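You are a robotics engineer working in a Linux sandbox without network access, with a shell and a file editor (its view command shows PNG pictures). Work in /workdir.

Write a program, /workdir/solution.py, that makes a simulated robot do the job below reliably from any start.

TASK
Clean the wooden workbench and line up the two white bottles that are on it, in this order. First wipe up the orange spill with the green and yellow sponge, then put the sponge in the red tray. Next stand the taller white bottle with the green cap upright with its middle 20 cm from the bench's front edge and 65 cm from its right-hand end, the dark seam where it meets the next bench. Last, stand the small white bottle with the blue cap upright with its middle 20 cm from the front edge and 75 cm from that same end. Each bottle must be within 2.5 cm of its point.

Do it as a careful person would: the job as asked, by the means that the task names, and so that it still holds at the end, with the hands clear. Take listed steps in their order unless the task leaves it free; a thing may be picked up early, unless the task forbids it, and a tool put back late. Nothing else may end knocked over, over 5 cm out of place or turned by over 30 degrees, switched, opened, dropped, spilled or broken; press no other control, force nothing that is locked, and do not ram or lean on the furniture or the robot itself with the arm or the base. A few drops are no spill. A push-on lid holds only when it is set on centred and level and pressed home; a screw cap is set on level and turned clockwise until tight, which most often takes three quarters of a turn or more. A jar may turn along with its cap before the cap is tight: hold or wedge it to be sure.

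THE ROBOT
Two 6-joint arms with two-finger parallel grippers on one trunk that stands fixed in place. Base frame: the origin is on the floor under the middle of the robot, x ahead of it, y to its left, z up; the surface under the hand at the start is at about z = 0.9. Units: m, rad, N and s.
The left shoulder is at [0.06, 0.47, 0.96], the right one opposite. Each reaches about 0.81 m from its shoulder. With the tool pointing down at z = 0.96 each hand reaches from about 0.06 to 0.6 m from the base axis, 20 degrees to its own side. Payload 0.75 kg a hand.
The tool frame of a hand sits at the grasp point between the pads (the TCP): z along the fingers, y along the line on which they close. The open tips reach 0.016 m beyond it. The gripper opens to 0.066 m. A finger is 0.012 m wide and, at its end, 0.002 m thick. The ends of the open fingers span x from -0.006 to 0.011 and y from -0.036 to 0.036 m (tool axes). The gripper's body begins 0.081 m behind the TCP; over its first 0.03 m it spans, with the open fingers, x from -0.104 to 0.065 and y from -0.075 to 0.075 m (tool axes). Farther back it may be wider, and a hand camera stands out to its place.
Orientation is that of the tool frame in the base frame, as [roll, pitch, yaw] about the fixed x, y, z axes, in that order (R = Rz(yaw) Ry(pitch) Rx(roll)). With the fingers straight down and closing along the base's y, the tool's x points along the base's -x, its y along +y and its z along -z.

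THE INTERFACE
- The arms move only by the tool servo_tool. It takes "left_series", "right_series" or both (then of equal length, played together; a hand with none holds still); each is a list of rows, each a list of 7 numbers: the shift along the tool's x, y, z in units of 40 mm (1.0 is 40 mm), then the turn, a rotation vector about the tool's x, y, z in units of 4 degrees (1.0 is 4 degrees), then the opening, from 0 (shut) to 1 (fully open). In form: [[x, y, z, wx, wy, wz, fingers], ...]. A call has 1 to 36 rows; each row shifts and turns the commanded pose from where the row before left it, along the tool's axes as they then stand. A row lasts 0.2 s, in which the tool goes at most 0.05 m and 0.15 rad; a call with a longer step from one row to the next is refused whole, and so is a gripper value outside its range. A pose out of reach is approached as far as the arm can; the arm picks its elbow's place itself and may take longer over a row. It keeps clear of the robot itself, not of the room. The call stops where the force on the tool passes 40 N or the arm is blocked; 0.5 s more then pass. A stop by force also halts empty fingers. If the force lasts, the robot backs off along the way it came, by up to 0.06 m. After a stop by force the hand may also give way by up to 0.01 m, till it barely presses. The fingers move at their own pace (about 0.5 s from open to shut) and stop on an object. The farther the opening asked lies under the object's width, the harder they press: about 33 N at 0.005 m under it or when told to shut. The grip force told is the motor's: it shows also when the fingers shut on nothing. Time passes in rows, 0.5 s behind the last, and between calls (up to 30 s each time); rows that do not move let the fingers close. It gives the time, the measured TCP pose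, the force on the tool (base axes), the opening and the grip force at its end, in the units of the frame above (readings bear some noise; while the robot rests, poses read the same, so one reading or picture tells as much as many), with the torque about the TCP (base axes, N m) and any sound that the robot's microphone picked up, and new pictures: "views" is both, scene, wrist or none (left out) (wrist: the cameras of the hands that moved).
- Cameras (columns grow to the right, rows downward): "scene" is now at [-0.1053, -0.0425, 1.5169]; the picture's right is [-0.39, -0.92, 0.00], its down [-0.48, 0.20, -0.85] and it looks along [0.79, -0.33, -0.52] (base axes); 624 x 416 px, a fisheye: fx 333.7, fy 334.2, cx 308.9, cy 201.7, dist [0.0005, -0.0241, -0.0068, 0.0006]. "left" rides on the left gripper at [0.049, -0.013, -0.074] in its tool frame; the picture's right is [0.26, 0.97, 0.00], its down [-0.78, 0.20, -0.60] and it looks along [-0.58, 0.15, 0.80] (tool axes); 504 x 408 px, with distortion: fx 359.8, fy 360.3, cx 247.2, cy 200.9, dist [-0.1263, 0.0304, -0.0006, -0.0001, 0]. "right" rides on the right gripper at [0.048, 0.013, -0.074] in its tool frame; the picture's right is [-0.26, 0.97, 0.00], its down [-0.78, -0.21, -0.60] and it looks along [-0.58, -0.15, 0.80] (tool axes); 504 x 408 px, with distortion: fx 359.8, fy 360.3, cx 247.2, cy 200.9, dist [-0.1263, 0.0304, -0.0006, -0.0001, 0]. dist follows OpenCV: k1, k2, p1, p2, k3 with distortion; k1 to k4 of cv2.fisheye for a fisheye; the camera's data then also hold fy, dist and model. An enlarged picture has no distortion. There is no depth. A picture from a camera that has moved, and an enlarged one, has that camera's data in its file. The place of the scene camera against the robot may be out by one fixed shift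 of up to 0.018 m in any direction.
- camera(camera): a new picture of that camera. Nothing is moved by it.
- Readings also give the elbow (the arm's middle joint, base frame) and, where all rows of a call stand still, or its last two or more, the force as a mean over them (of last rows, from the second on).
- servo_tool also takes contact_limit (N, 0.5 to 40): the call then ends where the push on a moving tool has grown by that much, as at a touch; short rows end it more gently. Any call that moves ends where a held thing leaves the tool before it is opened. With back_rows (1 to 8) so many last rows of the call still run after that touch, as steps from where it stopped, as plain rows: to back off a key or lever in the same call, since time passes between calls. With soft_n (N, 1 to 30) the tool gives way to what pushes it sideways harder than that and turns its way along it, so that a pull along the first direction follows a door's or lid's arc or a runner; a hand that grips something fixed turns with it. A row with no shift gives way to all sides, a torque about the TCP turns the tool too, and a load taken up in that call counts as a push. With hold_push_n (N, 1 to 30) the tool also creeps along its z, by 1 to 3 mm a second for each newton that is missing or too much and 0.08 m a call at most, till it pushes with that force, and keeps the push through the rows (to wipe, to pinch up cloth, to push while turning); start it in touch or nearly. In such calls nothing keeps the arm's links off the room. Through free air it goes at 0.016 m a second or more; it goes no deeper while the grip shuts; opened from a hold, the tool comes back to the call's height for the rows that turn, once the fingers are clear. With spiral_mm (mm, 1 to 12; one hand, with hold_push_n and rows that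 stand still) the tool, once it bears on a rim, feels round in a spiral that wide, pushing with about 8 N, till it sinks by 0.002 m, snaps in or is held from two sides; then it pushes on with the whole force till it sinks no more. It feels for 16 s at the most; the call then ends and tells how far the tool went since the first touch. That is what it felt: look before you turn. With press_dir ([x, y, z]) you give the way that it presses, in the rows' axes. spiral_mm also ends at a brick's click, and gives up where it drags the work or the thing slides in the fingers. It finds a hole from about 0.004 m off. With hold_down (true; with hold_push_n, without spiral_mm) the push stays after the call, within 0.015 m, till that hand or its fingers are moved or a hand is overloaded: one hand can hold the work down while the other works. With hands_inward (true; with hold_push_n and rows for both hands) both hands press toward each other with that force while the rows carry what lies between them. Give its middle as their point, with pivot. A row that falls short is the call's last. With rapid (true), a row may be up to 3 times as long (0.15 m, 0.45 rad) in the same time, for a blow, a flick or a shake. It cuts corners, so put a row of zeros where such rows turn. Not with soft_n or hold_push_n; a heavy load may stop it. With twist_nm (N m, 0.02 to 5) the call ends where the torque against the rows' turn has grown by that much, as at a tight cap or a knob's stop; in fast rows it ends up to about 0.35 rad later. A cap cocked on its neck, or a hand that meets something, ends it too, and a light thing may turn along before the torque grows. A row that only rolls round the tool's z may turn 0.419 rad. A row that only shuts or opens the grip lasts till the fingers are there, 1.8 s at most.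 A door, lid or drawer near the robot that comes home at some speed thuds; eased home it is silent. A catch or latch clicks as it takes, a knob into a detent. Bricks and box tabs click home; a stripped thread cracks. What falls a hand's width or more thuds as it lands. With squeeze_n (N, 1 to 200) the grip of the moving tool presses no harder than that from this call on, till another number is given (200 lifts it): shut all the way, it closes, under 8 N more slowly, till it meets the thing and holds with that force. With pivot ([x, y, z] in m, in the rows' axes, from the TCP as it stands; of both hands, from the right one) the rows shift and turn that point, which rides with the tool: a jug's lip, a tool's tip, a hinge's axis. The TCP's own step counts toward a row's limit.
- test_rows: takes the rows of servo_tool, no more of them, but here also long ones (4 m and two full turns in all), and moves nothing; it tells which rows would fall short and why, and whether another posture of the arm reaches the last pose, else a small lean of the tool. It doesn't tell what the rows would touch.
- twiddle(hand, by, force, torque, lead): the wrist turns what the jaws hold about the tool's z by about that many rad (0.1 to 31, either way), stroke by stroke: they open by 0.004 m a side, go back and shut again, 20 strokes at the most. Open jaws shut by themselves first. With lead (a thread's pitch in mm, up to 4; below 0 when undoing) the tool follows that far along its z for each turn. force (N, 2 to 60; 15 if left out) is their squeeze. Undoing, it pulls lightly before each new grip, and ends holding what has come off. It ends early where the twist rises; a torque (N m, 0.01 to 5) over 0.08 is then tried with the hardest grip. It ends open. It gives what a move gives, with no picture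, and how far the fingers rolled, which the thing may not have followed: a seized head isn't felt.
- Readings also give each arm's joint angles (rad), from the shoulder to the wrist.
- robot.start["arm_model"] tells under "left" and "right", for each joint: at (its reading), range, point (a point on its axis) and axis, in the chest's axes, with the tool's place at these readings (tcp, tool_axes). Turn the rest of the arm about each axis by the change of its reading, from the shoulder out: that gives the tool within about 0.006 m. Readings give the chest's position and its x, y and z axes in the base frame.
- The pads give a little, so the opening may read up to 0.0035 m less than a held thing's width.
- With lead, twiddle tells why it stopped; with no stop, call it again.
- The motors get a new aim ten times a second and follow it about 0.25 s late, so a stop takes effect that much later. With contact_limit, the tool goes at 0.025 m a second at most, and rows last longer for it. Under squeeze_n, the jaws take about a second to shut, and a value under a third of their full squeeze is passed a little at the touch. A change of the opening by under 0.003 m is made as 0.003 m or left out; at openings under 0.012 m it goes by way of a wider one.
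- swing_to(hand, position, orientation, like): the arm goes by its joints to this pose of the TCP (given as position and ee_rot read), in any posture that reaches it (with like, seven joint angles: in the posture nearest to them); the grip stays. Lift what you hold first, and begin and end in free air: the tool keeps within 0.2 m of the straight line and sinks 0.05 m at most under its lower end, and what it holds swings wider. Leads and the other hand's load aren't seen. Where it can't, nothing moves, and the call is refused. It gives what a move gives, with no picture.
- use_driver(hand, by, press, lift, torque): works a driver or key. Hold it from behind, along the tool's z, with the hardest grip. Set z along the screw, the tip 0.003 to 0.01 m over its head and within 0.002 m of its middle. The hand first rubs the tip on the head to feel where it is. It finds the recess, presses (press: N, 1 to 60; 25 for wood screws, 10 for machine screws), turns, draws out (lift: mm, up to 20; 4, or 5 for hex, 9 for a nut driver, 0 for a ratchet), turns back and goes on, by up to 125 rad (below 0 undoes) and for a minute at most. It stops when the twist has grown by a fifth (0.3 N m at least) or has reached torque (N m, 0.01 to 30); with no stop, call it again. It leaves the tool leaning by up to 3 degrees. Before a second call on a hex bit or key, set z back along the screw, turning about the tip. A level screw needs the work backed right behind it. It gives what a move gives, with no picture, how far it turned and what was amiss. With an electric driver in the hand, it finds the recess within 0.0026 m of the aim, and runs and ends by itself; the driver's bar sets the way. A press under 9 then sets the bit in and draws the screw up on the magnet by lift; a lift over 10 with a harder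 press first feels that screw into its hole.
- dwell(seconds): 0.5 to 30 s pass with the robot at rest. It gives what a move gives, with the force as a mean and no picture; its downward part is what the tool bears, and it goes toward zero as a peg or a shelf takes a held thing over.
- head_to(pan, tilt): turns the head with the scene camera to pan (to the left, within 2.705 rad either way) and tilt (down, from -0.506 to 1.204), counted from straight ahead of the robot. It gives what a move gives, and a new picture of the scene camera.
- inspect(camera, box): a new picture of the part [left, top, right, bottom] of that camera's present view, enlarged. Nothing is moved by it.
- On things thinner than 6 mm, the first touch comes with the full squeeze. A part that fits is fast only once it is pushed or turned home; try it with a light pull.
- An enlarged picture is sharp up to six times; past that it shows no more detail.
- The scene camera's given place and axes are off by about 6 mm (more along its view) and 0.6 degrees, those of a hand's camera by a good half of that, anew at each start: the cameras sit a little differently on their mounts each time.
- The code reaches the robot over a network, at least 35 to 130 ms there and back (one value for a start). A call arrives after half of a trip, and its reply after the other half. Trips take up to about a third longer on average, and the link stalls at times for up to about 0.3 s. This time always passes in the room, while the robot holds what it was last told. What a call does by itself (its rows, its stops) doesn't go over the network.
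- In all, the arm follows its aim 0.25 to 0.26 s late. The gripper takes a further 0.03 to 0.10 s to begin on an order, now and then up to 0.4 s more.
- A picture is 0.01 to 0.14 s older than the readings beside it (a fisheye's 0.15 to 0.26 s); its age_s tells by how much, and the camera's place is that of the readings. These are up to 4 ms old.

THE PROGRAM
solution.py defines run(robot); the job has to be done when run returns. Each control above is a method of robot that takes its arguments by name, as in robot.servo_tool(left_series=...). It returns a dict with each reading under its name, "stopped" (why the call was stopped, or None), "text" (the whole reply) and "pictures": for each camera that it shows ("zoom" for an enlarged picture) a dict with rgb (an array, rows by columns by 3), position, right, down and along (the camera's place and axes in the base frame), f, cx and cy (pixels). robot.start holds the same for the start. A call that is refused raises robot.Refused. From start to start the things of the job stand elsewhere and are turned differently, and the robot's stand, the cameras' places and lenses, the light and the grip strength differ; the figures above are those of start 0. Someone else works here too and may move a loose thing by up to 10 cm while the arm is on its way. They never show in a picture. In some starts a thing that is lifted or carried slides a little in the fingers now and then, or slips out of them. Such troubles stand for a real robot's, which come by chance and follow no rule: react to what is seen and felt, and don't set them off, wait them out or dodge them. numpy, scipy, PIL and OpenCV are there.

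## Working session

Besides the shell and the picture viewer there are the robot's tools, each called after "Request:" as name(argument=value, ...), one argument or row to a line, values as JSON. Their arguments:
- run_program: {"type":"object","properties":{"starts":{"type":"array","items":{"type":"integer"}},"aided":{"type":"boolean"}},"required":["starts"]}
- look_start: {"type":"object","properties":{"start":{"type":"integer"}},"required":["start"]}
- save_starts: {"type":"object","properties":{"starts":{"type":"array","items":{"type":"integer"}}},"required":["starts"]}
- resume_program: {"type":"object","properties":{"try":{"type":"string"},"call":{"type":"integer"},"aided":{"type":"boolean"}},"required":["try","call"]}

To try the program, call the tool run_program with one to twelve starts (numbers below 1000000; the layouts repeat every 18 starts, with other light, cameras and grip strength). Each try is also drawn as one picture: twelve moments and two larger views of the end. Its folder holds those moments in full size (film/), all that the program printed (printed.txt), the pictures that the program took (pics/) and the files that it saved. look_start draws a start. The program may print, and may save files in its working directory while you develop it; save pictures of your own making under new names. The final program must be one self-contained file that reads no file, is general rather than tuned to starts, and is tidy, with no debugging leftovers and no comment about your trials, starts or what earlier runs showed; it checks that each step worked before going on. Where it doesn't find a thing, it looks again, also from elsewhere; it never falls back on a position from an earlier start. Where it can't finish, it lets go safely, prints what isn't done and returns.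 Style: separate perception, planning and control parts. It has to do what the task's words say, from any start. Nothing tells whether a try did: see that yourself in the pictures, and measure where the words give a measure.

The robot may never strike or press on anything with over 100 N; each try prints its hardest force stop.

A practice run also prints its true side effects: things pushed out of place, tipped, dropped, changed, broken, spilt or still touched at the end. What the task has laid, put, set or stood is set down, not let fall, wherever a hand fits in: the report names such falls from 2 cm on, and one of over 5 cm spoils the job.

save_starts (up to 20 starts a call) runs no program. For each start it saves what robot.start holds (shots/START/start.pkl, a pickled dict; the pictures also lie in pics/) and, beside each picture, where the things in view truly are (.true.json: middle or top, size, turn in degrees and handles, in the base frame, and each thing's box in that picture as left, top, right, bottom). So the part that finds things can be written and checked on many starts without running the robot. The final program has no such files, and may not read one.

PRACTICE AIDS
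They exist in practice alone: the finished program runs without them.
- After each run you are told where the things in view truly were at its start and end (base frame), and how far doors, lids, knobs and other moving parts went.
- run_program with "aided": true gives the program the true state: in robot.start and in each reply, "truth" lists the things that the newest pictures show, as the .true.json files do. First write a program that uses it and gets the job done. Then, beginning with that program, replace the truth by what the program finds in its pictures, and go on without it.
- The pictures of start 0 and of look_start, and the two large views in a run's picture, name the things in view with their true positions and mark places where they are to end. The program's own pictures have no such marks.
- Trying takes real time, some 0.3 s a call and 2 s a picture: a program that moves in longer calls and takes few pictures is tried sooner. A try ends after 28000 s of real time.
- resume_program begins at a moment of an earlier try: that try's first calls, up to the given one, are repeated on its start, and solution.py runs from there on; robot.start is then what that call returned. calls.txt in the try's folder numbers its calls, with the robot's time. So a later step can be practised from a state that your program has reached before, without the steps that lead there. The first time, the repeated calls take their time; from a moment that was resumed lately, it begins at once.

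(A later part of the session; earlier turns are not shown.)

```bash
cd /workdir && sed -n 188,250p src/b_perception.py; cat src/c_planning.py
```

```text
# ---- Straight edges: the robot's deck and the bench -------------------------------------

DECK_Z, DECK_BACK, DECK_FRONT, DECK_SIDE = 0.8828, -0.2325, 0.1549, 0.5583


def colour_step(strip):
    return np.linalg.norm(ndimage.gaussian_filter1d(strip, 1.5, axis=1, order=1), axis=2)


def rising_step(strip):
    return ndimage.gaussian_filter1d(strip, 3, axis=1, order=1).clip(0)


def dark_line(strip):
    smooth = ndimage.gaussian_filter1d(strip, 1.5, axis=1)
    return (np.minimum(np.roll(smooth, 9, axis=1), np.roll(smooth, -9, axis=1)) - smooth).clip(0)


def trace_line(view, image, start, end, across, reach, respond, most_slant=0.05):
    """Points on the strongest straight feature within reach of a level line, a millimetre at a time.

    Returns None if no feature runs along a good part of the line.
    """
    start, end, across = np.array([start, end, across], float)
    length, step, slack = np.linalg.norm(end - start), 0.001, 4
    along, offsets = np.linspace(0, 1, int(length / 0.004)), np.arange(-reach, reach, step)
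    points = start + along[:, None, None] * (end - start) + offsets[:, None] * across
    response = np.nan_to_num(respond(view.sample(image, points)))
    capped = np.minimum(response, np.percentile(response.max(axis=1), 50))

    def sheared(slant):
        return np.round(slant * length * (along - 0.5) / step).astype(int)

    def sums(slant):
        columns = np.arange(len(offsets)) + sheared(slant)[:, None]
        return np.take_along_axis(capped, columns.clip(0, len(offsets) - 1), axis=1).sum(axis=0)

    slant = max(np.arange(-most_slant, most_slant, 0.002), key=lambda s: sums(s).max())
    found, strengths = [], []
    for row, column in enumerate(sums(slant).argmax() + sheared(slant)):
        if slack <= column < len(offsets) - slack:
            peak = column - slack + response[row, column - slack:column + slack + 1].argmax()
            if abs(peak - column) < slack:
                before, top, after = response[row, peak - 1:peak + 2]
                fraction = 0.5 * (before - after) / min(before - 2 * top + after, -1e-9)
                found.append(points[row, peak] + fraction * step * across)
                strengths.append(top)
    if len(found) < 0.25 * len(along):
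        return None
    return np.array(found)[np.array(strengths) > 0.3 * np.percentile(strengths, 80)]


def calibrate_on_deck(view):
    """The head camera's true pose, from the outline of the robot's own deck; None if that fails."""
    given, spread = view.camera, np.array([0.012] * 3 + [0.014] * 3)
    back, front, side = DECK_BACK + 0.02, DECK_FRONT - 0.01, DECK_SIDE - 0.02
    edges = [((back, DECK_SIDE), (front, DECK_SIDE), 1), ((back, -DECK_SIDE), (front, -DECK_SIDE), 1),
             ((DECK_BACK, -side), (DECK_BACK, side), 0), ((DECK_FRONT, -side), (DECK_FRONT, side), 0)]
    state = np.zeros(6)

    def camera(x):


# ======================================================================================
# Planning: what the arms reach, what they keep clear of, and which way they go
# ======================================================================================

STANDOFF, LIFT = 0.08, 0.02
SPONGE_GRIP_DEPTH = 0.005
FREE_DEPTH = 0.38  # Machines stand on the bench beyond this distance from its front edge.
HEADINGS = np.radians(np.arange(-180, 180, 12))
WIPING_PATTERN = np.array([(-1, -1), (-1, 1), (0, 1), (0, -1), (1, -1), (1, 1),
                           (-1, 1), (-1, 0), (1, 0), (1, -1), (-1, -1), (0, 0)])


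def tool_pose(position, heading, tilt):
    """A hand whose fingers point down and are then swung toward the heading by the tilt."""
    axes = turn(heading * UP) @ turn((0, -tilt, 0)) @ np.diag([-1.0, 1.0, -1.0])
    return Pose(np.asarray(position, float), axes)


def backed(hand, distance):
    return hand.shifted(-distance * hand.axes[:, 2])


def stands(pose):
    return pose.lean < 0.5


def stacked(poses):
    return np.array([pose.position for pose in poses]), np.array([pose.axes for pose in poses])


def dot(a, b):
    return (a * b).sum(axis=-1)


@dataclass(frozen=True, eq=False)
class Scene:
    """The bench's front right corner, the poses of the job's things, and points on other clutter."""
    corner: Pose
    places: dict
    clutter: np.ndarray

    def having(self, thing, pose):
        return replace(self, places={**self.places, thing: pose})

    def in_tray(self, points, slack=0.0):
        return (abs(self.places[TRAY].inverse().apply(points)[..., :2]) < TRAY.inside / 2 + slack).all()


@dataclass(frozen=True, eq=False)
class Load:
    """A held thing with its pose in the tool frame."""
    thing: object
    hold: Pose

    def hand_at(self, pose):
        return pose @ self.hold.inverse()

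    def stays_up(self, hands):
        """Whether it keeps off the bench while the hand goes through these poses."""
        lowest = [(hand @ self.hold).apply(self.thing.skin)[:, 2].min() for hand in hands]
        return min(lowest) > min(lowest[0], lowest[-1], BENCH_Z + 0.012) - 0.003


class ArmShape:
    """An arm's reach and the room that it takes."""

    def __init__(self, start, side):
        model = start["arm_model"][side]
        shoulder, elbow, wrist = (np.array(model["point"][joint]) for joint in (1, 3, 5))
        self.side = side
        self.shoulder = shoulder + start["chest position"]
        self.upper, self.fore, self.hand = np.linalg.norm([elbow - shoulder, wrist - elbow, model["tcp"] - wrist], axis=1)
        sign = 1 if side == "left" else -1
        self.park = tool_pose((0.27, sign * 0.485 - 0.035, 1.15), 0, 0)
        fingers = [(0.004, s * (FULL_GAP / 2 + y), z, r) for s in (-1, 1) for y, z, r in (
            (-0.003, 0.011, 0.006), (-0.001, 0, 0.009), (0.002, -0.015, 0.012), (0.005, -0.035, 0.016),
            (0.012, -0.06, 0.02))]
        rail = [(0, y, -0.1, 0.026) for y in (-0.054, -0.018, 0.018, 0.054)]
        mounts = [(0.049, -sign * 0.013, -0.08, 0.02), (-0.045, 0, -0.1, 0.03), (-0.085, 0, -0.09, 0.032)]
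        self.hand_balls = np.array(fingers + rail + mounts + [(0, 0, z, 0.04) for z in (-0.13, -0.165, -0.2)])

    def _elbows_and_wrists(self, positions, axes):
        wrists = positions - self.hand * axes[:, :, 2]
        spans = np.linalg.norm(wrists - self.shoulder, axis=1, keepdims=True)
        outward = (wrists - self.shoulder) / spans
        along = np.minimum((self.upper**2 - self.fore**2 + spans**2) / (2 * spans), self.upper)
        upward = unit(UP - outward * outward[:, 2:])
        return self.shoulder + along * outward + np.sqrt((self.upper**2 - along**2).clip(0)) * upward, wrists

    def ease(self, poses):
        """How freely the arm reaches each pose: 1 is with ease, below 0 is not at all."""
        positions, axes = stacked(poses)
        elbows, wrists = self._elbows_and_wrists(positions, axes)
        forearm, fingers, closing = unit(wrists - elbows), axes[:, :, 2], axes[:, :, 1]
        elbow_axis, wrist_axis = unit(np.cross(UP, wrists - self.shoulder)), unit(np.cross(forearm, fingers))
        span = np.linalg.norm(wrists - self.shoulder, axis=1)
        bend, swivel, roll = (np.arccos(dot(a, b).clip(-1, 1))
                              for a, b in ((forearm, fingers), (elbow_axis, wrist_axis), (wrist_axis, closing)))
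        return np.min([(self.upper + self.fore - 0.01 - span) / 0.03, (span - 0.2) / 0.05, (bend - 0.25) / 0.2,
                       (2.1 - bend) / 0.2, (1.9 - swivel) / 0.6, (2.9 - roll) / 0.3], axis=0).clip(max=1)

    def comfort(self, hand):
        """From 0 down: the further the hand is turned from facing away from the shoulder, the lower."""
        facing = heading_of(hand.axes[:, 1]) - np.pi / 2
        return -0.35 * abs(wrapped(facing - heading_of(hand.position - self.shoulder)))

    def balls(self, poses):
        """For each pose, balls (x, y, z, radius) that fill the hand and the forearm."""
        positions, axes = stacked(poses)
        elbows, wrists = self._elbows_and_wrists(positions, axes)
        hand = positions[:, None] + self.hand_balls[:, :3] @ axes.transpose(0, 2, 1)
        forearm = wrists[:, None] + np.linspace(0.15, 1, 6)[:, None] * (elbows - wrists)[:, None]
        radii = np.tile(np.append(self.hand_balls[:, 3], [0.035] * 6), (len(poses), 1))
        return np.dstack([np.hstack([hand, forearm]), radii])


def grasps(thing, pose):
    """Hand poses that take the thing as it stands or lies, each with how much it is liked."""
    if thing is SPONGE:
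        point = pose.position + (SPONGE.extent(pose)[2] / 2 - SPONGE_GRIP_DEPTH) * UP
        headings = heading_of(pose.axes[:, 0]) + np.array([0, np.pi])
        tilts, liked = (-20, 0, 12, 20, 25, 30, 38), 25
    elif stands(pose):
        point, headings, tilts, liked = pose.apply(thing.grip_height * UP), HEADINGS, (15, 25, 35, 45, 52, 58), 45
    else:
        point = pose.apply(thing.grip_height * UP) + 0.003 * UP
        headings = heading_of(pose.axes[:, 2]) + np.array([0, np.pi])
        tilts, liked = (-45, -35, 0, 20, 35, 45), 35
    return [(tool_pose(point, heading, np.radians(tilt)), -abs(tilt - liked) / 60)
            for heading in headings for tilt in tilts]


def standing_on(point):
    return [Pose.level(point, heading) for heading in HEADINGS]


def lying_on(thing, pose, point, headings=HEADINGS):
    """Poses of a thing that lies on a point, turned to each heading, with the same side down as now."""
    if thing is SPONGE:
        return [SPONGE.laid(pose, point, heading) for heading in headings]
    return [Pose(point + thing.radius * UP - thing.height / 2 * direction, axes_along(direction))
            for direction in map(level_direction, headings)]


def lying_in_tray(sponge, tray):
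    headings = heading_of(tray.axes[:, 0]) + np.radians([q + a for q in range(0, 360, 90) for a in (-12, 0, 12)])
    return [rest for x, y in ((0, 0), (0.012, 0), (-0.012, 0), (0, 0.012), (0, -0.012))
            for rest in lying_on(SPONGE, sponge, tray.apply((x, y, TRAY.floor)), headings)]


@dataclass(frozen=True, eq=False)
class Pick:
    shape: ArmShape
    hand: Pose
    load: Load
    score: float

    def is_like(self, other):
        return (self.shape is other.shape and self.hand.distance_to(other.hand) < 0.02
                and np.linalg.norm(self.hand.rotation_to(other.hand)) < 0.3)


class Planner:
    """Plans how to handle one thing among all the others. Picks that have failed are tried last."""

    def __init__(self, scene, shapes, thing=None, failed=()):
        self.scene, self.shapes, self.thing, self.failed = scene, shapes, thing, failed
        self.pose = scene.places.get(thing)
        skins = [pose.apply(other.skin) for other, pose in scene.places.items() if other is not thing]
        self.obstacles = cKDTree(np.vstack(skins + [scene.clutter]))

    def clearance(self, points):
        return self.obstacles.query(points, distance_upper_bound=0.12)[0]

    def merit(self, shape, poses, load=None):
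        """For each hand pose the lesser of its ease and its clearance: 1 is good, below 0 is impossible."""
        merit = shape.ease(poses)
        reached = np.flatnonzero(merit > -0.5)
        if len(reached):
            poses = [poses[i] for i in reached]
            balls = shape.balls(poses)
            clearance = (self.clearance(balls[..., :3]) - balls[..., 3]).min(axis=1)
            if load:
                skin = load.hold.apply(load.thing.skin[::3])
                carried = self.clearance(np.array([pose.apply(skin) for pose in poses]))
                clearance = np.minimum(clearance, carried.min(axis=1))
            x, _, z, radius = balls[:, balls[0, :, 3] > 0.015].T
            within = np.minimum(z - BENCH_Z, self.scene.corner.position[0] + FREE_DEPTH - x) - radius
            merit[reached] = np.min([merit[reached], (clearance - 0.005) / 0.022, within.min(axis=0) / 0.015], axis=0)
        return merit

    def stop_merit(self, shape, hands, load=None):
        """How well the hand can stand at each pose, come and go along its fingers, and lift its load."""
        merit = self.merit(shape, hands, load)
        for index in np.flatnonzero(merit > 0):
            hand = hands[index]
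            passing = [backed(hand, STANDOFF * share) for share in (0.33, 0.67, 1)] + [hand.shifted(LIFT * UP)]
            merit[index] = min(merit[index], self.merit(shape, passing).min())
        return merit

    def route(self, shape, start, end, load=None):
        """Waypoints that lead from start to end, as low and as direct as is safe; or None."""
        rotation = start.rotation_to(end)
        rotations = [rotation] + [rotation - 2 * np.pi * unit(rotation)] * int(np.linalg.norm(rotation) > 2)
        sideways = unit(np.cross(UP, end.position - start.position))
        detours = sorted((8 * rise + 2 * abs(sidestep), rise, sidestep) for rise in (0, 0.025, 0.05, 0.09, 0.14)
                         for sidestep in (0, 0.05, -0.05, 0.1, -0.1, 0.16, -0.16))
        best_score, best = -np.inf, None
        for (cost, rise, sidestep), rotation in product(detours, rotations):
            if 2 - cost < best_score:
                break
            top = min(start.position[2], end.position[2]) + rise
            first, last = (pose.shifted(max(top - pose.position[2], 0) * UP) for pose in (start, end))
            middle = Pose((first.position + last.position) / 2 + sidestep * sideways, turn(rotation / 2) @ start.axes)
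            waypoints = [first, middle, last, end]
            poses = [pose for a, b in zip([start] + waypoints, waypoints) for pose in a.steps_to(b, 0.015, 0.15)]
            merit = self.merit(shape, poses, load)
            score = merit.min() + merit.mean() - cost
            if score > best_score and merit.min() > min(merit[0], 0) - 0.05 and (not load or load.stays_up(poses)):
                best_score, best = score, waypoints
        return best

    def picks(self):
        """The possible ways to take the thing, best first."""
        hands, likings = zip(*grasps(self.thing, self.pose))
        picks = [Pick(shape, hand, Load(self.thing, hand.inverse() @ self.pose), merit + liking + shape.comfort(hand))
                 for shape in self.shapes
                 for merit, liking, hand in zip(self.stop_merit(shape, hands), likings, hands) if merit > 0]
        picks = [replace(pick, score=pick.score - 0.5 * sum(map(pick.is_like, self.failed))) for pick in picks]
        return sorted(picks, key=lambda pick: -pick.score)

    def set_downs(self, shape, load, rests):
        """The hand poses that leave the load in one of the rests, with their scores, best first."""
        hands = [load.hand_at(rest) for rest in rests]
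        scored = [(merit + shape.comfort(hand), hand)
                  for merit, hand in zip(self.stop_merit(shape, hands, load), hands) if merit > 0]
        return sorted(scored, key=lambda entry: -entry[0])

    def carry(self, shape, start, load, rests):
        """The hand pose that leaves the load in a rest, and the way to just above it; or None."""
        for _, hand in self.set_downs(shape, load, rests)[:4]:
            height = TRAY.height + 0.015 if self.scene.in_tray(hand.apply(load.hold.position)) else LIFT
            way = self.route(shape, start, hand.shifted(height * UP), load)
            if way:
                return hand, way
        return None

    def transfer(self, rests):
        """The best pick from which one arm can bring the thing to one of the rests, or None."""
        options = []
        for pick in self.picks():
            if options and pick.score + 1 < max(score for score, _ in options):
                break
            set_downs = self.set_downs(pick.shape, pick.load, rests)
            if set_downs:
                options.append((pick.score + set_downs[0][0], pick))
        for _, pick in sorted(options, key=lambda option: -option[0])[:5]:
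            if self.carry(pick.shape, pick.hand.shifted(LIFT * UP), pick.load, rests):
                return pick
        return None

    def free_spots(self, shunned):
        """Open places on the bench, away from the shunned points, nearest to the thing first."""
        front = self.scene.corner.position[0]
        spots = bench_grid((front + 0.075, -0.35), (front + 0.26, 0.36), 0.035).reshape(-1, 3)
        room = np.minimum(self.clearance(spots + 0.03 * UP), cKDTree(shunned).query(spots)[0])
        cost = np.linalg.norm(spots - self.pose.position, axis=1) + 0.5 * abs(spots[:, 1]) - 4 * room.clip(max=0.12)
        return [spots[i] for i in np.argsort(cost) if room[i] > 0.075]

    def rests_on(self, spot):
        return lying_on(SPONGE, self.pose, spot) if self.thing is SPONGE else standing_on(spot)

    def put_aside(self, shunned, wanted=lambda planner: True):
        """A pick and its rests that bring the thing to a free spot from which the wanted goes on; or None."""
        spots = self.free_spots(shunned)[:24:2]
        choices = [self.rests_on(spot) for spot in spots]
        if self.thing is SPONGE:
            choices = [[rest] for rests in choices for rest in rests[::4]]
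        elif not stands(self.pose):
            choices += [[rest] for spot in spots for rest in lying_on(self.thing, self.pose, spot, HEADINGS[::3])]
        for rests in choices:
            pick = self.transfer(rests)
            if pick and wanted(Planner(self.scene.having(self.thing, rests[0]), self.shapes, self.thing)):
                return pick, rests
        return None

    def straddle(self, pick):
        """Hand poses that bring the fingers down round the sponge, which is nearly as broad as they open.

        The hand leans so that one fingertip goes down first, well outside the sponge. That finger keeps
        nudging the sponge while the hand rights itself, which leaves all the spare room to the other one.
        """
        _, breadth, height = SPONGE.extent(self.pose)

        def led_by(side):
            across = side * pick.hand.axes[:, 1]
            edge = self.pose.position + breadth / 2 * across + height / 2 * UP
            poses = []
            for outside, depth, lean in ((0.007, -0.012, 0.24), (0.007, 0.004, 0.24), (-0.003, 0.004, 0.24), (-0.013, 0.006, 0)):
                axes = turn(lean * np.cross(UP, across)) @ pick.hand.axes
                tip = axes @ (0.006, side * FULL_GAP / 2, 0.016)
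                poses.append(Pose(edge + outside * across - depth * UP - tip, axes))
            return poses + [pick.hand.shifted(-0.016 * across)]

        return max(led_by(1), led_by(-1), key=lambda poses: self.merit(pick.shape, poses, pick.load).sum())

    def strokes(self, shape, load, spill):
        """A score and the hand poses that rub the sponge to and fro over the spill's points; or None."""
        middle, size = (spill.min(axis=0) + spill.max(axis=0)) / 2, SPONGE.extent(self.pose)[:2]
        shares, best = np.linspace(1, 0, 6), None
        for rest in lying_on(SPONGE, self.pose, middle):
            centre, level = load.hand_at(rest), turn(heading_of(rest.axes[:, 0]) * UP)[:, :2]
            if shape.ease([centre])[0] < -0.5:
                continue
            spots = (spill - middle) @ level
            sweep = np.maximum(abs(spots).max(axis=0) + 0.025 - size / 2, 0.022)
            offsets, merits = [], []
            for corner in WIPING_PATTERN * sweep:
                merit = self.merit(shape, [centre.shifted(level @ corner * share) for share in shares], load)
                if merit.max() > 0.2:
                    offsets.append(corner * shares[np.argmax(merit > 0.2)])
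                    merits.append(merit[np.argmax(merit > 0.2)])
            if len(offsets) < 4:
                continue
            overhang = (size / 2 - abs(spots[:, None] - np.array(offsets))).min(axis=2).max(axis=1)
            score = 4 * np.mean((overhang / 0.015).clip(0, 1)) - 4 + np.mean(merits) + shape.comfort(centre)
            if (overhang > 0).mean() > 0.7 and (best is None or score > best[0]):
                best = (score, [centre.shifted(level @ offset) for offset in offsets])
        return best

    def wiping_pick(self, spill):
        """The best pick of the sponge for wiping, if possible one that also takes it to the tray; or None."""
        options, rests = [], lying_in_tray(self.pose, self.scene.places[TRAY])
        for pick in self.picks()[:12]:
            strokes = self.strokes(pick.shape, pick.load, spill)
            if strokes:
                onward = [1.5 + score for score, _ in self.set_downs(pick.shape, pick.load, rests)]
                options.append((pick.score + strokes[0] + max(onward, default=0), pick))
        return max(options, key=lambda option: option[0])[1] if options else None
```

```bash
cd /workdir && cat src/d_control.py src/e_job.py; cat dev/logwrap.py dev/build.sh dev/load.py
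```

```text
# ======================================================================================
# Control: the head and the arms
# ======================================================================================

SHIFT_UNIT, TURN_UNIT, MOST_ROWS = 0.04, np.radians(4), 36


class Head:
    """Takes pictures with the scene camera, whose pose is calibrated on the robot's deck."""

    def __init__(self, robot):
        self.robot = robot
        self.wide = None
        self.mount = IDENTITY

    def aim(self, pan, tilt):
        """Turns the head; returns whether the camera could be calibrated there."""
        self.wide = View(self.robot.head_to(pan=pan, tilt=tilt)["pictures"]["scene"])
        given = self.wide.camera
        true = calibrate_on_deck(self.wide)
        if true:
            self.mount = given.inverse() @ true
        self.wide.camera = given @ self.mount
        return true is not None

    def zoom(self, points):
        """An enlarged view that takes in the points."""
        pixels = self.wide.project(points)
        low = np.clip(pixels.min(axis=0), 0, self.wide.size - 61)
        high = np.clip(pixels.max(axis=0), low + 60, self.wide.size - 1)
        reply = self.robot.inspect(camera="scene", box=[int(value) for value in (*low, *high)])
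        return View(reply["pictures"]["zoom"], self.wide.camera)


class Arm:
    """Moves one hand. Its poses are the motors' readings, corrected by what its camera has seen."""

    def __init__(self, robot, side):
        self.robot, self.side = robot, side
        self.shape = ArmShape(robot.start, side)
        self.reading = robot.start
        self.opening = 1.0
        self.correction = IDENTITY
        self.camera_mount = None
        self.load = None

    def _read(self, name):
        return self.reading[f"{self.side}_{name}"]

    @property
    def motor_pose(self):
        return Pose(np.array(self._read("position"), float),
                    Rotation.from_euler("xyz", self._read("ee_rot")).as_matrix())

    @property
    def pose(self):
        return self.motor_pose @ self.correction

    @property
    def gap(self):
        return self._read("finger_gap")

    @property
    def is_gripping(self):
        return self.gap > 0.012 and self._read("grip_force") > 2

    def _servo(self, rows, **options):
        """Plays rows; returns why they were stopped, or None."""
        series = [[float(value) for value in row] for row in rows]
        self.reading = self.robot.servo_tool(**{f"{self.side}_series": series}, **options)
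        return self.reading["stopped"]

    def _rows(self, poses):
        changes = [before.inverse() @ after for before, after in zip([self.motor_pose] + poses, poses)]
        return [[*change.position / SHIFT_UNIT, *IDENTITY.rotation_to(change) / TURN_UNIT, self.opening]
                for change in changes]

    def _check_load(self):
        """Tightens the grip and makes sure that the load is still in it."""
        if self.load:
            self.set_fingers(self.opening * FULL_GAP)
            if not self.is_gripping:
                name, self.load = self.load.thing.name, None
                raise Setback(f"the {name} slipped out of the hand")

    def follow(self, waypoints, step=0.03, **options):
        """Goes through the waypoints once."""
        ahead, interruptions = [waypoint @ self.correction.inverse() for waypoint in waypoints], 0
        while ahead:
            poses = [pose for a, b in zip([self.motor_pose] + ahead, ahead) for pose in a.steps_to(b, step, 4 * step + 0.02)]
            poses, ahead = poses[:MOST_ROWS], poses[MOST_ROWS:]
            stopped = self._servo(self._rows(poses), **options)
            if stopped or not self.is_gripping:
                self._check_load()
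            if stopped:
                interruptions += 1
                if "held thing" not in stopped or interruptions > 4:
                    raise Setback(f"the {self.side} hand was {stopped}")
                ahead = poses[np.argmin([self.motor_pose.distance_to(pose) for pose in poses]):] + ahead

    def move(self, waypoints, step=0.03, tolerance=0.004):
        """Goes through the waypoints in free air and settles on the last one."""
        end = waypoints[-1]
        for _ in range(3):
            self.follow(waypoints, step)
            if self.pose.distance_to(end) < tolerance and np.linalg.norm(self.pose.rotation_to(end)) < 0.04:
                return
            waypoints = [end]
        if self.pose.distance_to(end) > 0.02:
            raise Setback(f"the {self.side} hand did not get where it should")

    def lower(self, end, overrun):
        """Goes down a little at a time till the load's support holds the hand up, or by the overrun past the end.

        The joints are soft, so the hand's staying behind its orders shows a touch better than its force does.
        """
        self.follow([end.shifted(0.008 * UP)], 0.008)
        stalls = 0
        for _ in range(10):
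            before = self.pose.position[2] - end.position[2]
            self.follow([end.shifted((before - 0.006) * UP)], 0.003)
            height = self.pose.position[2] - end.position[2]
            stalls = stalls + 1 if before - height < 0.0025 else 0
            if height < -overrun or stalls >= (1 if height < 0.003 else 3):
                return

    def rub(self, strokes, force):
        self.follow(strokes, 0.015, hold_push_n=force, press_dir=list(-UP @ self.motor_pose.axes))

    def set_fingers(self, gap):
        self.opening = gap / FULL_GAP
        for _ in range(4):
            if not self._servo([[0] * 6 + [self.opening]] * 2):
                return

    def let_go(self):
        self.load = None
        if self.opening < 1:
            self.set_fingers(FULL_GAP)

    def view(self):
        """A picture from the hand's camera, placed by its calibrated mount."""
        view = View(self.robot.camera(camera=self.side)["pictures"][self.side])
        view.camera = self.motor_pose.inverse() @ view.camera
        if self.camera_mount is None and self.gap > FULL_GAP - 0.002:
            self.camera_mount = calibrate_on_fingers(view, self.gap)
        view.camera = self.pose @ (self.camera_mount or view.camera)
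        return view

    def sight(self, thing, expected, search=True):
        return sight_from_hand(self.view(), thing, expected, self.pose, self.gap, search)

    def correct(self, seen, true):
        """Takes into account that a thing at the true pose was seen at another."""
        self.correction = self.motor_pose.inverse() @ true @ seen.inverse() @ self.pose


# ======================================================================================
# The job
# ======================================================================================

FROM_FRONT = 0.20
FROM_SEAM = {TALL_BOTTLE: 0.65, SMALL_BOTTLE: 0.75}
NEAR_ENOUGH = 0.013
SPONGE_GAP, WIPING_FORCE = 0.028, 3
MOST_ROUNDS = 24

HEAD_AIMS = ((-0.1, 1.14), (-0.25, 1.2), (0.05, 1.2), (-0.1, 1.0))
WORK_AREA = [(0.2, 0, BENCH_Z), (0.66, 0, BENCH_Z), (0.4, -0.46, BENCH_Z), (0.4, 0.4, BENCH_Z)]
SEAM_AREA = list(product((0.2, 0.55), (-0.9, -0.55), (BENCH_Z,)))
THINGS = (SMALL_BOTTLE, TALL_BOTTLE, SPONGE, TRAY)
NO_POINTS = np.zeros((0, 3))


def surroundings(point, reach=0.12):
    return point * (1, 1, 0) + list(product((-reach, reach), (-reach, reach), (BENCH_Z, BENCH_Z + 0.1)))


class Lookout:
    """Keeps track of where everything is."""

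    def __init__(self, head, arms):
        self.head, self.arms = head, arms
        self.scene = None

    def find_bench(self):
        for pan, tilt in HEAD_AIMS:
            if self.head.aim(pan, tilt):
                front = find_bench_front(self.head.wide)
                corner = front and find_bench_corner(self.head.zoom(SEAM_AREA), front)
                if corner:
                    self.scene = Scene(corner, {}, NO_POINTS)
                    return
        raise Setback("the bench's front edge and seam were not found")

    def _hidden(self, view, thing, places):
        """Where the arms or other things may cover a thing."""
        others = {other: pose for other, pose in places.items() if other not in (thing, TRAY)}
        balls = np.vstack([arm.shape.balls([arm.pose])[0] for arm in self.arms])
        return arm_mask(view, balls) | silhouettes(view, others, 2)

    def _locate(self, view, places):
        """Adds the missing things that the view shows, each measured in a close look."""
        for thing in THINGS * 2:
            pose = None if thing in places else find_thing(view, thing, self._hidden(view, thing, places))
            if pose:
                close = self.head.zoom(surroundings(pose.position))
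                places[thing] = refit(close, thing, pose, self._hidden(close, thing, places))[0]

    def update(self, anew=()):
        """Finds anew the given things and those that have left their places; returns all these."""
        view = self.head.zoom(WORK_AREA)
        places = {thing: pose for thing, pose in self.scene.places.items()
                  if thing not in anew and not has_left(view, thing, pose)}
        places.update({arm.load.thing: arm.pose @ arm.load.hold for arm in self.arms if arm.load})
        sought = [thing for thing in THINGS if thing not in places]
        self._locate(view, places)
        clutter = find_clutter(view, self.scene.corner, places) if anew else self.scene.clutter
        self.scene = Scene(self.scene.corner, places, clutter)
        missing = [thing.name for thing in THINGS if thing not in places]
        if missing:
            raise Setback("not found: " + ", ".join(missing))
        return sought

    def survey(self):
        if self.scene is None:
            self.find_bench()
        self.update(THINGS)

    def find_spill(self):
        patches = find_spill(self.head.zoom(WORK_AREA), self.scene.corner, 5e-4)
        if not patches:
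            raise Setback("the spill was not found")
        return patches[0]

    def find_residue(self, spill):
        """The points of the bench, on and round the spill, that are orange now."""
        patches = find_spill(self.head.zoom(surroundings(spill.mean(axis=0))), self.scene.corner, 2e-5)
        near = cKDTree(spill)
        return np.vstack([NO_POINTS] + [patch for patch in patches if near.query(patch)[0].min() < 0.015])


class Job:
    def __init__(self, robot):
        self.arms = {side: Arm(robot, side) for side in ("left", "right")}
        self.lookout = Lookout(Head(robot), list(self.arms.values()))
        self.failed_picks = []
        self.spill = self.residue = None

    @property
    def scene(self):
        return self.lookout.scene

    def planner(self, thing=None):
        return Planner(self.scene, [arm.shape for arm in self.arms.values()], thing, self.failed_picks)

    def goal_of(self, bottle):
        return self.scene.corner.apply((FROM_FRONT, FROM_SEAM[bottle], 0))

    # ---- Handling things ----

    def park(self, arm):
        if arm.pose.distance_to(arm.shape.park) > 0.03:
            if arm.pose.position[2] < BENCH_Z + 0.17:
                clear = backed(arm.pose, STANDOFF)
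                arm.follow([clear], 0.015)
                arm.follow([clear.shifted((BENCH_Z + 0.22 - clear.position[2]) * UP)])
            arm.correction = IDENTITY
            arm.follow([arm.shape.park])

    def clear_hands(self):
        for arm in self.arms.values():
            if arm.load:
                lowest = (arm.pose @ arm.load.hold).apply(arm.load.thing.skin)[:, 2].min()
                arm.lower(arm.pose.shifted((BENCH_Z - lowest) * UP), 0.006)
            arm.let_go()
            self.park(arm)

    def aim_at(self, arm, thing):
        true = self.scene.places[thing]
        seen = arm.sight(thing, true)
        if seen is None:
            raise Setback(f"the hand's camera does not see the {thing.name} where it was")
        arm.correct(seen, true)

    def take(self, pick):
        arm, thing = self.arms[pick.shape.side], pick.load.thing
        self.failed_picks.append(pick)
        way = self.planner().route(pick.shape, arm.pose, backed(pick.hand, STANDOFF))
        if way is None:
            raise Setback(f"there is no free way to the {thing.name}")
        arm.move(way)
        if self.lookout.update():
            raise Setback("something has been moved")
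        self.aim_at(arm, thing)
        arm.move([backed(pick.hand, 0.05)], 0.015)
        self.aim_at(arm, thing)
        if thing is SPONGE:
            poses = self.planner(SPONGE).straddle(pick)
            arm.move(poses[:1], 0.01, tolerance=0.003)
            arm.follow(poses[1:-1], 0.003)
            arm.sight(thing, poses[-1] @ pick.load.hold, False)
            arm.follow(poses[-1:], 0.005)
            arm.set_fingers(SPONGE_GAP)
        else:
            arm.follow([pick.hand], 0.01)
            arm.set_fingers(0)
        if not arm.is_gripping:
            raise Setback(f"the fingers missed the {thing.name}")
        arm.load = pick.load
        arm.sight(thing, arm.pose @ arm.load.hold, False)
        arm.move([arm.pose.shifted(LIFT * UP)], 0.01, tolerance=0.008)
        self.failed_picks.remove(pick)
        return arm

    def bring(self, arm, rests):
        """Carries the load to just above one of the rests, which follow from the scene; returns where to lower it."""
        for _ in range(3):
            plan = self.planner(arm.load.thing).carry(arm.shape, arm.pose, arm.load, rests())
            if plan is None:
                break
            hand, way = plan
            arm.move(way, 0.02)
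            arm.sight(arm.load.thing, arm.pose @ arm.load.hold, False)
            if not self.lookout.update():
                return hand
        raise Setback(f"there is no free way for the {arm.load.thing.name}")

    def set_down(self, arm, hand):
        arm.lower(hand, 0.003 if arm.load.thing is SPONGE else 0.012)
        arm.let_go()

    def relocate(self, thing, rests):
        pick = self.planner(thing).transfer(rests())
        if pick is None:
            raise Setback(f"no hand can move the {thing.name}")
        arm = self.take(pick)
        self.set_down(arm, self.bring(arm, rests))

    # ---- The steps ----

    def in_tray(self):
        return lying_in_tray(self.scene.places[SPONGE], self.scene.places[TRAY])

    def wipe(self):
        pick = self.planner(SPONGE).wiping_pick(self.residue)
        if pick is None:
            raise Setback("no hand can bring the sponge to the spill")
        arm = self.take(pick)
        for _ in range(3):
            planner = self.planner(SPONGE)
            strokes = planner.strokes(arm.shape, arm.load, self.residue)[1]
            arm.move(planner.route(arm.shape, arm.pose, strokes[0].shifted(LIFT * UP), arm.load), 0.02)
            arm.follow(strokes[:1], 0.008)
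            arm.rub(strokes[1:], WIPING_FORCE)
            arm.move([strokes[-1].shifted(LIFT * UP)], 0.01, tolerance=0.008)
            hand = self.bring(arm, self.in_tray)
            self.residue = self.lookout.find_residue(self.spill)
            if not len(self.residue):
                break
        self.set_down(arm, hand)

    def stow_sponge(self):
        self.relocate(SPONGE, self.in_tray)

    def stand(self, bottle):
        self.relocate(bottle, lambda: standing_on(self.goal_of(bottle)))

    def is_standing(self, bottle):
        pose = self.scene.places[bottle]
        return stands(pose) and np.linalg.norm(pose.position - self.goal_of(bottle)) < NEAR_ENOUGH

    def open_steps(self):
        """The steps that are not done, in their order, as (words, action)."""
        steps = [("wiping up the spill", self.wipe, len(self.residue) == 0),
                 ("putting the sponge in the red tray", self.stow_sponge,
                  self.scene.in_tray(self.scene.places[SPONGE].apply(SPONGE.skin), 0.01))]
        steps += [(f"standing the {bottle.name} on its point", partial(self.stand, bottle), self.is_standing(bottle))
                  for bottle in BOTTLES]
        return [(words, action) for words, action, done in steps if not done]

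    def do(self):
        for _ in range(MOST_ROUNDS):
            try:
                self.clear_hands()
                self.lookout.survey()
                if self.spill is None:
                    self.spill = self.lookout.find_spill()
                self.residue = self.lookout.find_residue(self.spill)
                steps = self.open_steps()
                if not steps:
                    print("The job is done.")
                    return
                steps[0][1]()
            except Setback as setback:
                print(f"Setback: {setback}.")


def run(robot):
    Job(robot).do()


# ---- development log ----
import time as _time, pickle as _pickle
_run = run
_log = open('log.txt', 'w')
_NAMES = {'tall bottle': 'tyre sealant bottle', 'small bottle': 'thread lock bottle', 'sponge': 'sponge', 'red tray': 'red tray'}
def _say(*a):
    _print(*a, file=_log); _log.flush()
def _mm(v): return np.round(np.asarray(v) * 1000, 1).tolist()
def _deg(v): return np.round(np.degrees(v), 1).tolist()
class _Proxy:
    def __init__(s, r): s.r = r; s.start = r.start; s.Refused = r.Refused; s.n = 0; s.truth = {}
    def __getattr__(s, name):
        def call(**k):
            import sys
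            out = getattr(s.r, name)(**k); s.n += 1
            f = sys._getframe(1); chain = []
            while f and len(chain) < 9:
                if not f.f_code.co_name.startswith(('_', '<')): chain.append(f.f_code.co_name)
                if f.f_code.co_name in ('do', 'run'): break
                f = f.f_back
            line = f"{s.n} {name[:5]} {'<'.join(chain[:3])}"
            old = dict(s.truth)
            for t in out.get('truth', []): s.truth[t['name']] = t
            if name == 'servo_tool':
                side = 'left' if 'left_series' in k else 'right'
                line += f" {side[0]}{len(k[side + '_series'])} t{out['time_s']:.0f} p{np.round(out[side + '_position'], 3).tolist()} F{out[side + '_force']} g{out[side + '_finger_gap']:.3f}/{out[side + '_grip_force']}"
                if out['stopped']: line += ' STOP ' + str(out['stopped'])
                if 'sound' in out: line += ' SOUND ' + str(out['sound'])
            for n, tn in _NAMES.items():
                t = s.truth.get(tn)
                if t and tn in old and (t['centre'] != old[tn]['centre'] or t.get('tilt') != old[tn].get('tilt') or t.get('top_z') != old[tn].get('top_z')):
                    line += f" | {n[:5]} {t['centre']} {t.get('tilt', t.get('top_z'))}"
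            _say(line)
            return out
        return call
_sight = Arm.sight
def _sight_logged(self, thing, expected, search=True):
    seen = _sight(self, thing, expected, search)
    if seen is None: _say('    sight', thing.name, 'NONE')
    else:
        a = self.pose.axes
        _say('    sight', thing.name, 'tool-axes shift', _mm((seen.position - expected.position) @ a), 'turn', _deg(expected.rotation_to(seen) @ a), 'corr', _mm(self.correction.position), _deg(IDENTITY.rotation_to(self.correction)), 'mount', self.camera_mount is not None)
    return seen
Arm.sight = _sight_logged
_sights = []
_sfh = sight_from_hand
def sight_from_hand(view, thing, expected, hand, gap, search=True):
    t = lambda p: (p.position, p.axes)
    _sights.append(dict(n=_proxy[0].n, pic=dict(rgb=view.rgb, position=view.camera.position, right=view.camera.axes[:, 0], down=view.camera.axes[:, 1], along=view.camera.axes[:, 2], f=view.focal[0], fy=view.focal[1], cx=view.centre[0], cy=view.centre[1], model=view.lens, dist=view.distortion), thing=thing.name, expected=t(expected), hand=t(hand), gap=gap, search=search, truth=_proxy[0].truth.get(_NAMES[thing.name])))
    return _sfh(view, thing, expected, hand, gap, search)
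_proxy = []
_print = print
def print(*a, **k):
    _print(*a, **k)
    if 'file' not in k: _say('##', *a)
_survey = Lookout.survey
def _survey_logged(self):
    _survey(self)
    c = self.scene.corner
    _say('    survey', {k.name[:5]: (np.round(p.position[:2], 3).tolist(), int(np.degrees(p.lean))) for k, p in self.scene.places.items()}, 'corner', np.round(c.position[:2], 4).tolist())
Lookout.survey = _survey_logged
MOST_ROUNDS = min(MOST_ROUNDS, 9)
def run(robot):
    _proxy.append(_Proxy(robot))
    try: _run(_proxy[0])
    finally:
        _log.close(); _pickle.dump(_sights, open('sights.pkl', 'wb'))
#!/bin/bash
cd /workdir; cat src/*.py $@ > solution.py; python3 -m py_compile solution.py
import glob,sys,pickle,json,time
sys.path.insert(0,'/workdir/dev')
src=''.join(open(f).read() for f in sorted(glob.glob('/workdir/src/*.py')))
open('/workdir/dev/core.py','w').write(src)
from core import *
import core
np.set_printoptions(precision=4,suppress=True,linewidth=170)
def draw(v,im,solid,col=(0,0,255),s=1):
    for p in v.project(v.outline(solid)[0]):
        if np.abs(p).max()<3000: cv2.circle(im,(int((p[0]+.5)*s),int((p[1]+.5)*s)),0,col,-1)
def truthd(T): return {t['name']:t for t in T}
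def pic(path):
    path=path.rsplit('.',1)[0] if path.endswith(('.png','.json')) else path
    d=json.load(open(path+'.json')); d['rgb']=cv2.imread(path+'.png')[...,::-1].copy(); return d
NAMES={'tall bottle':'tyre sealant bottle','small bottle':'thread lock bottle','sponge':'sponge','red tray':'red tray'}
```

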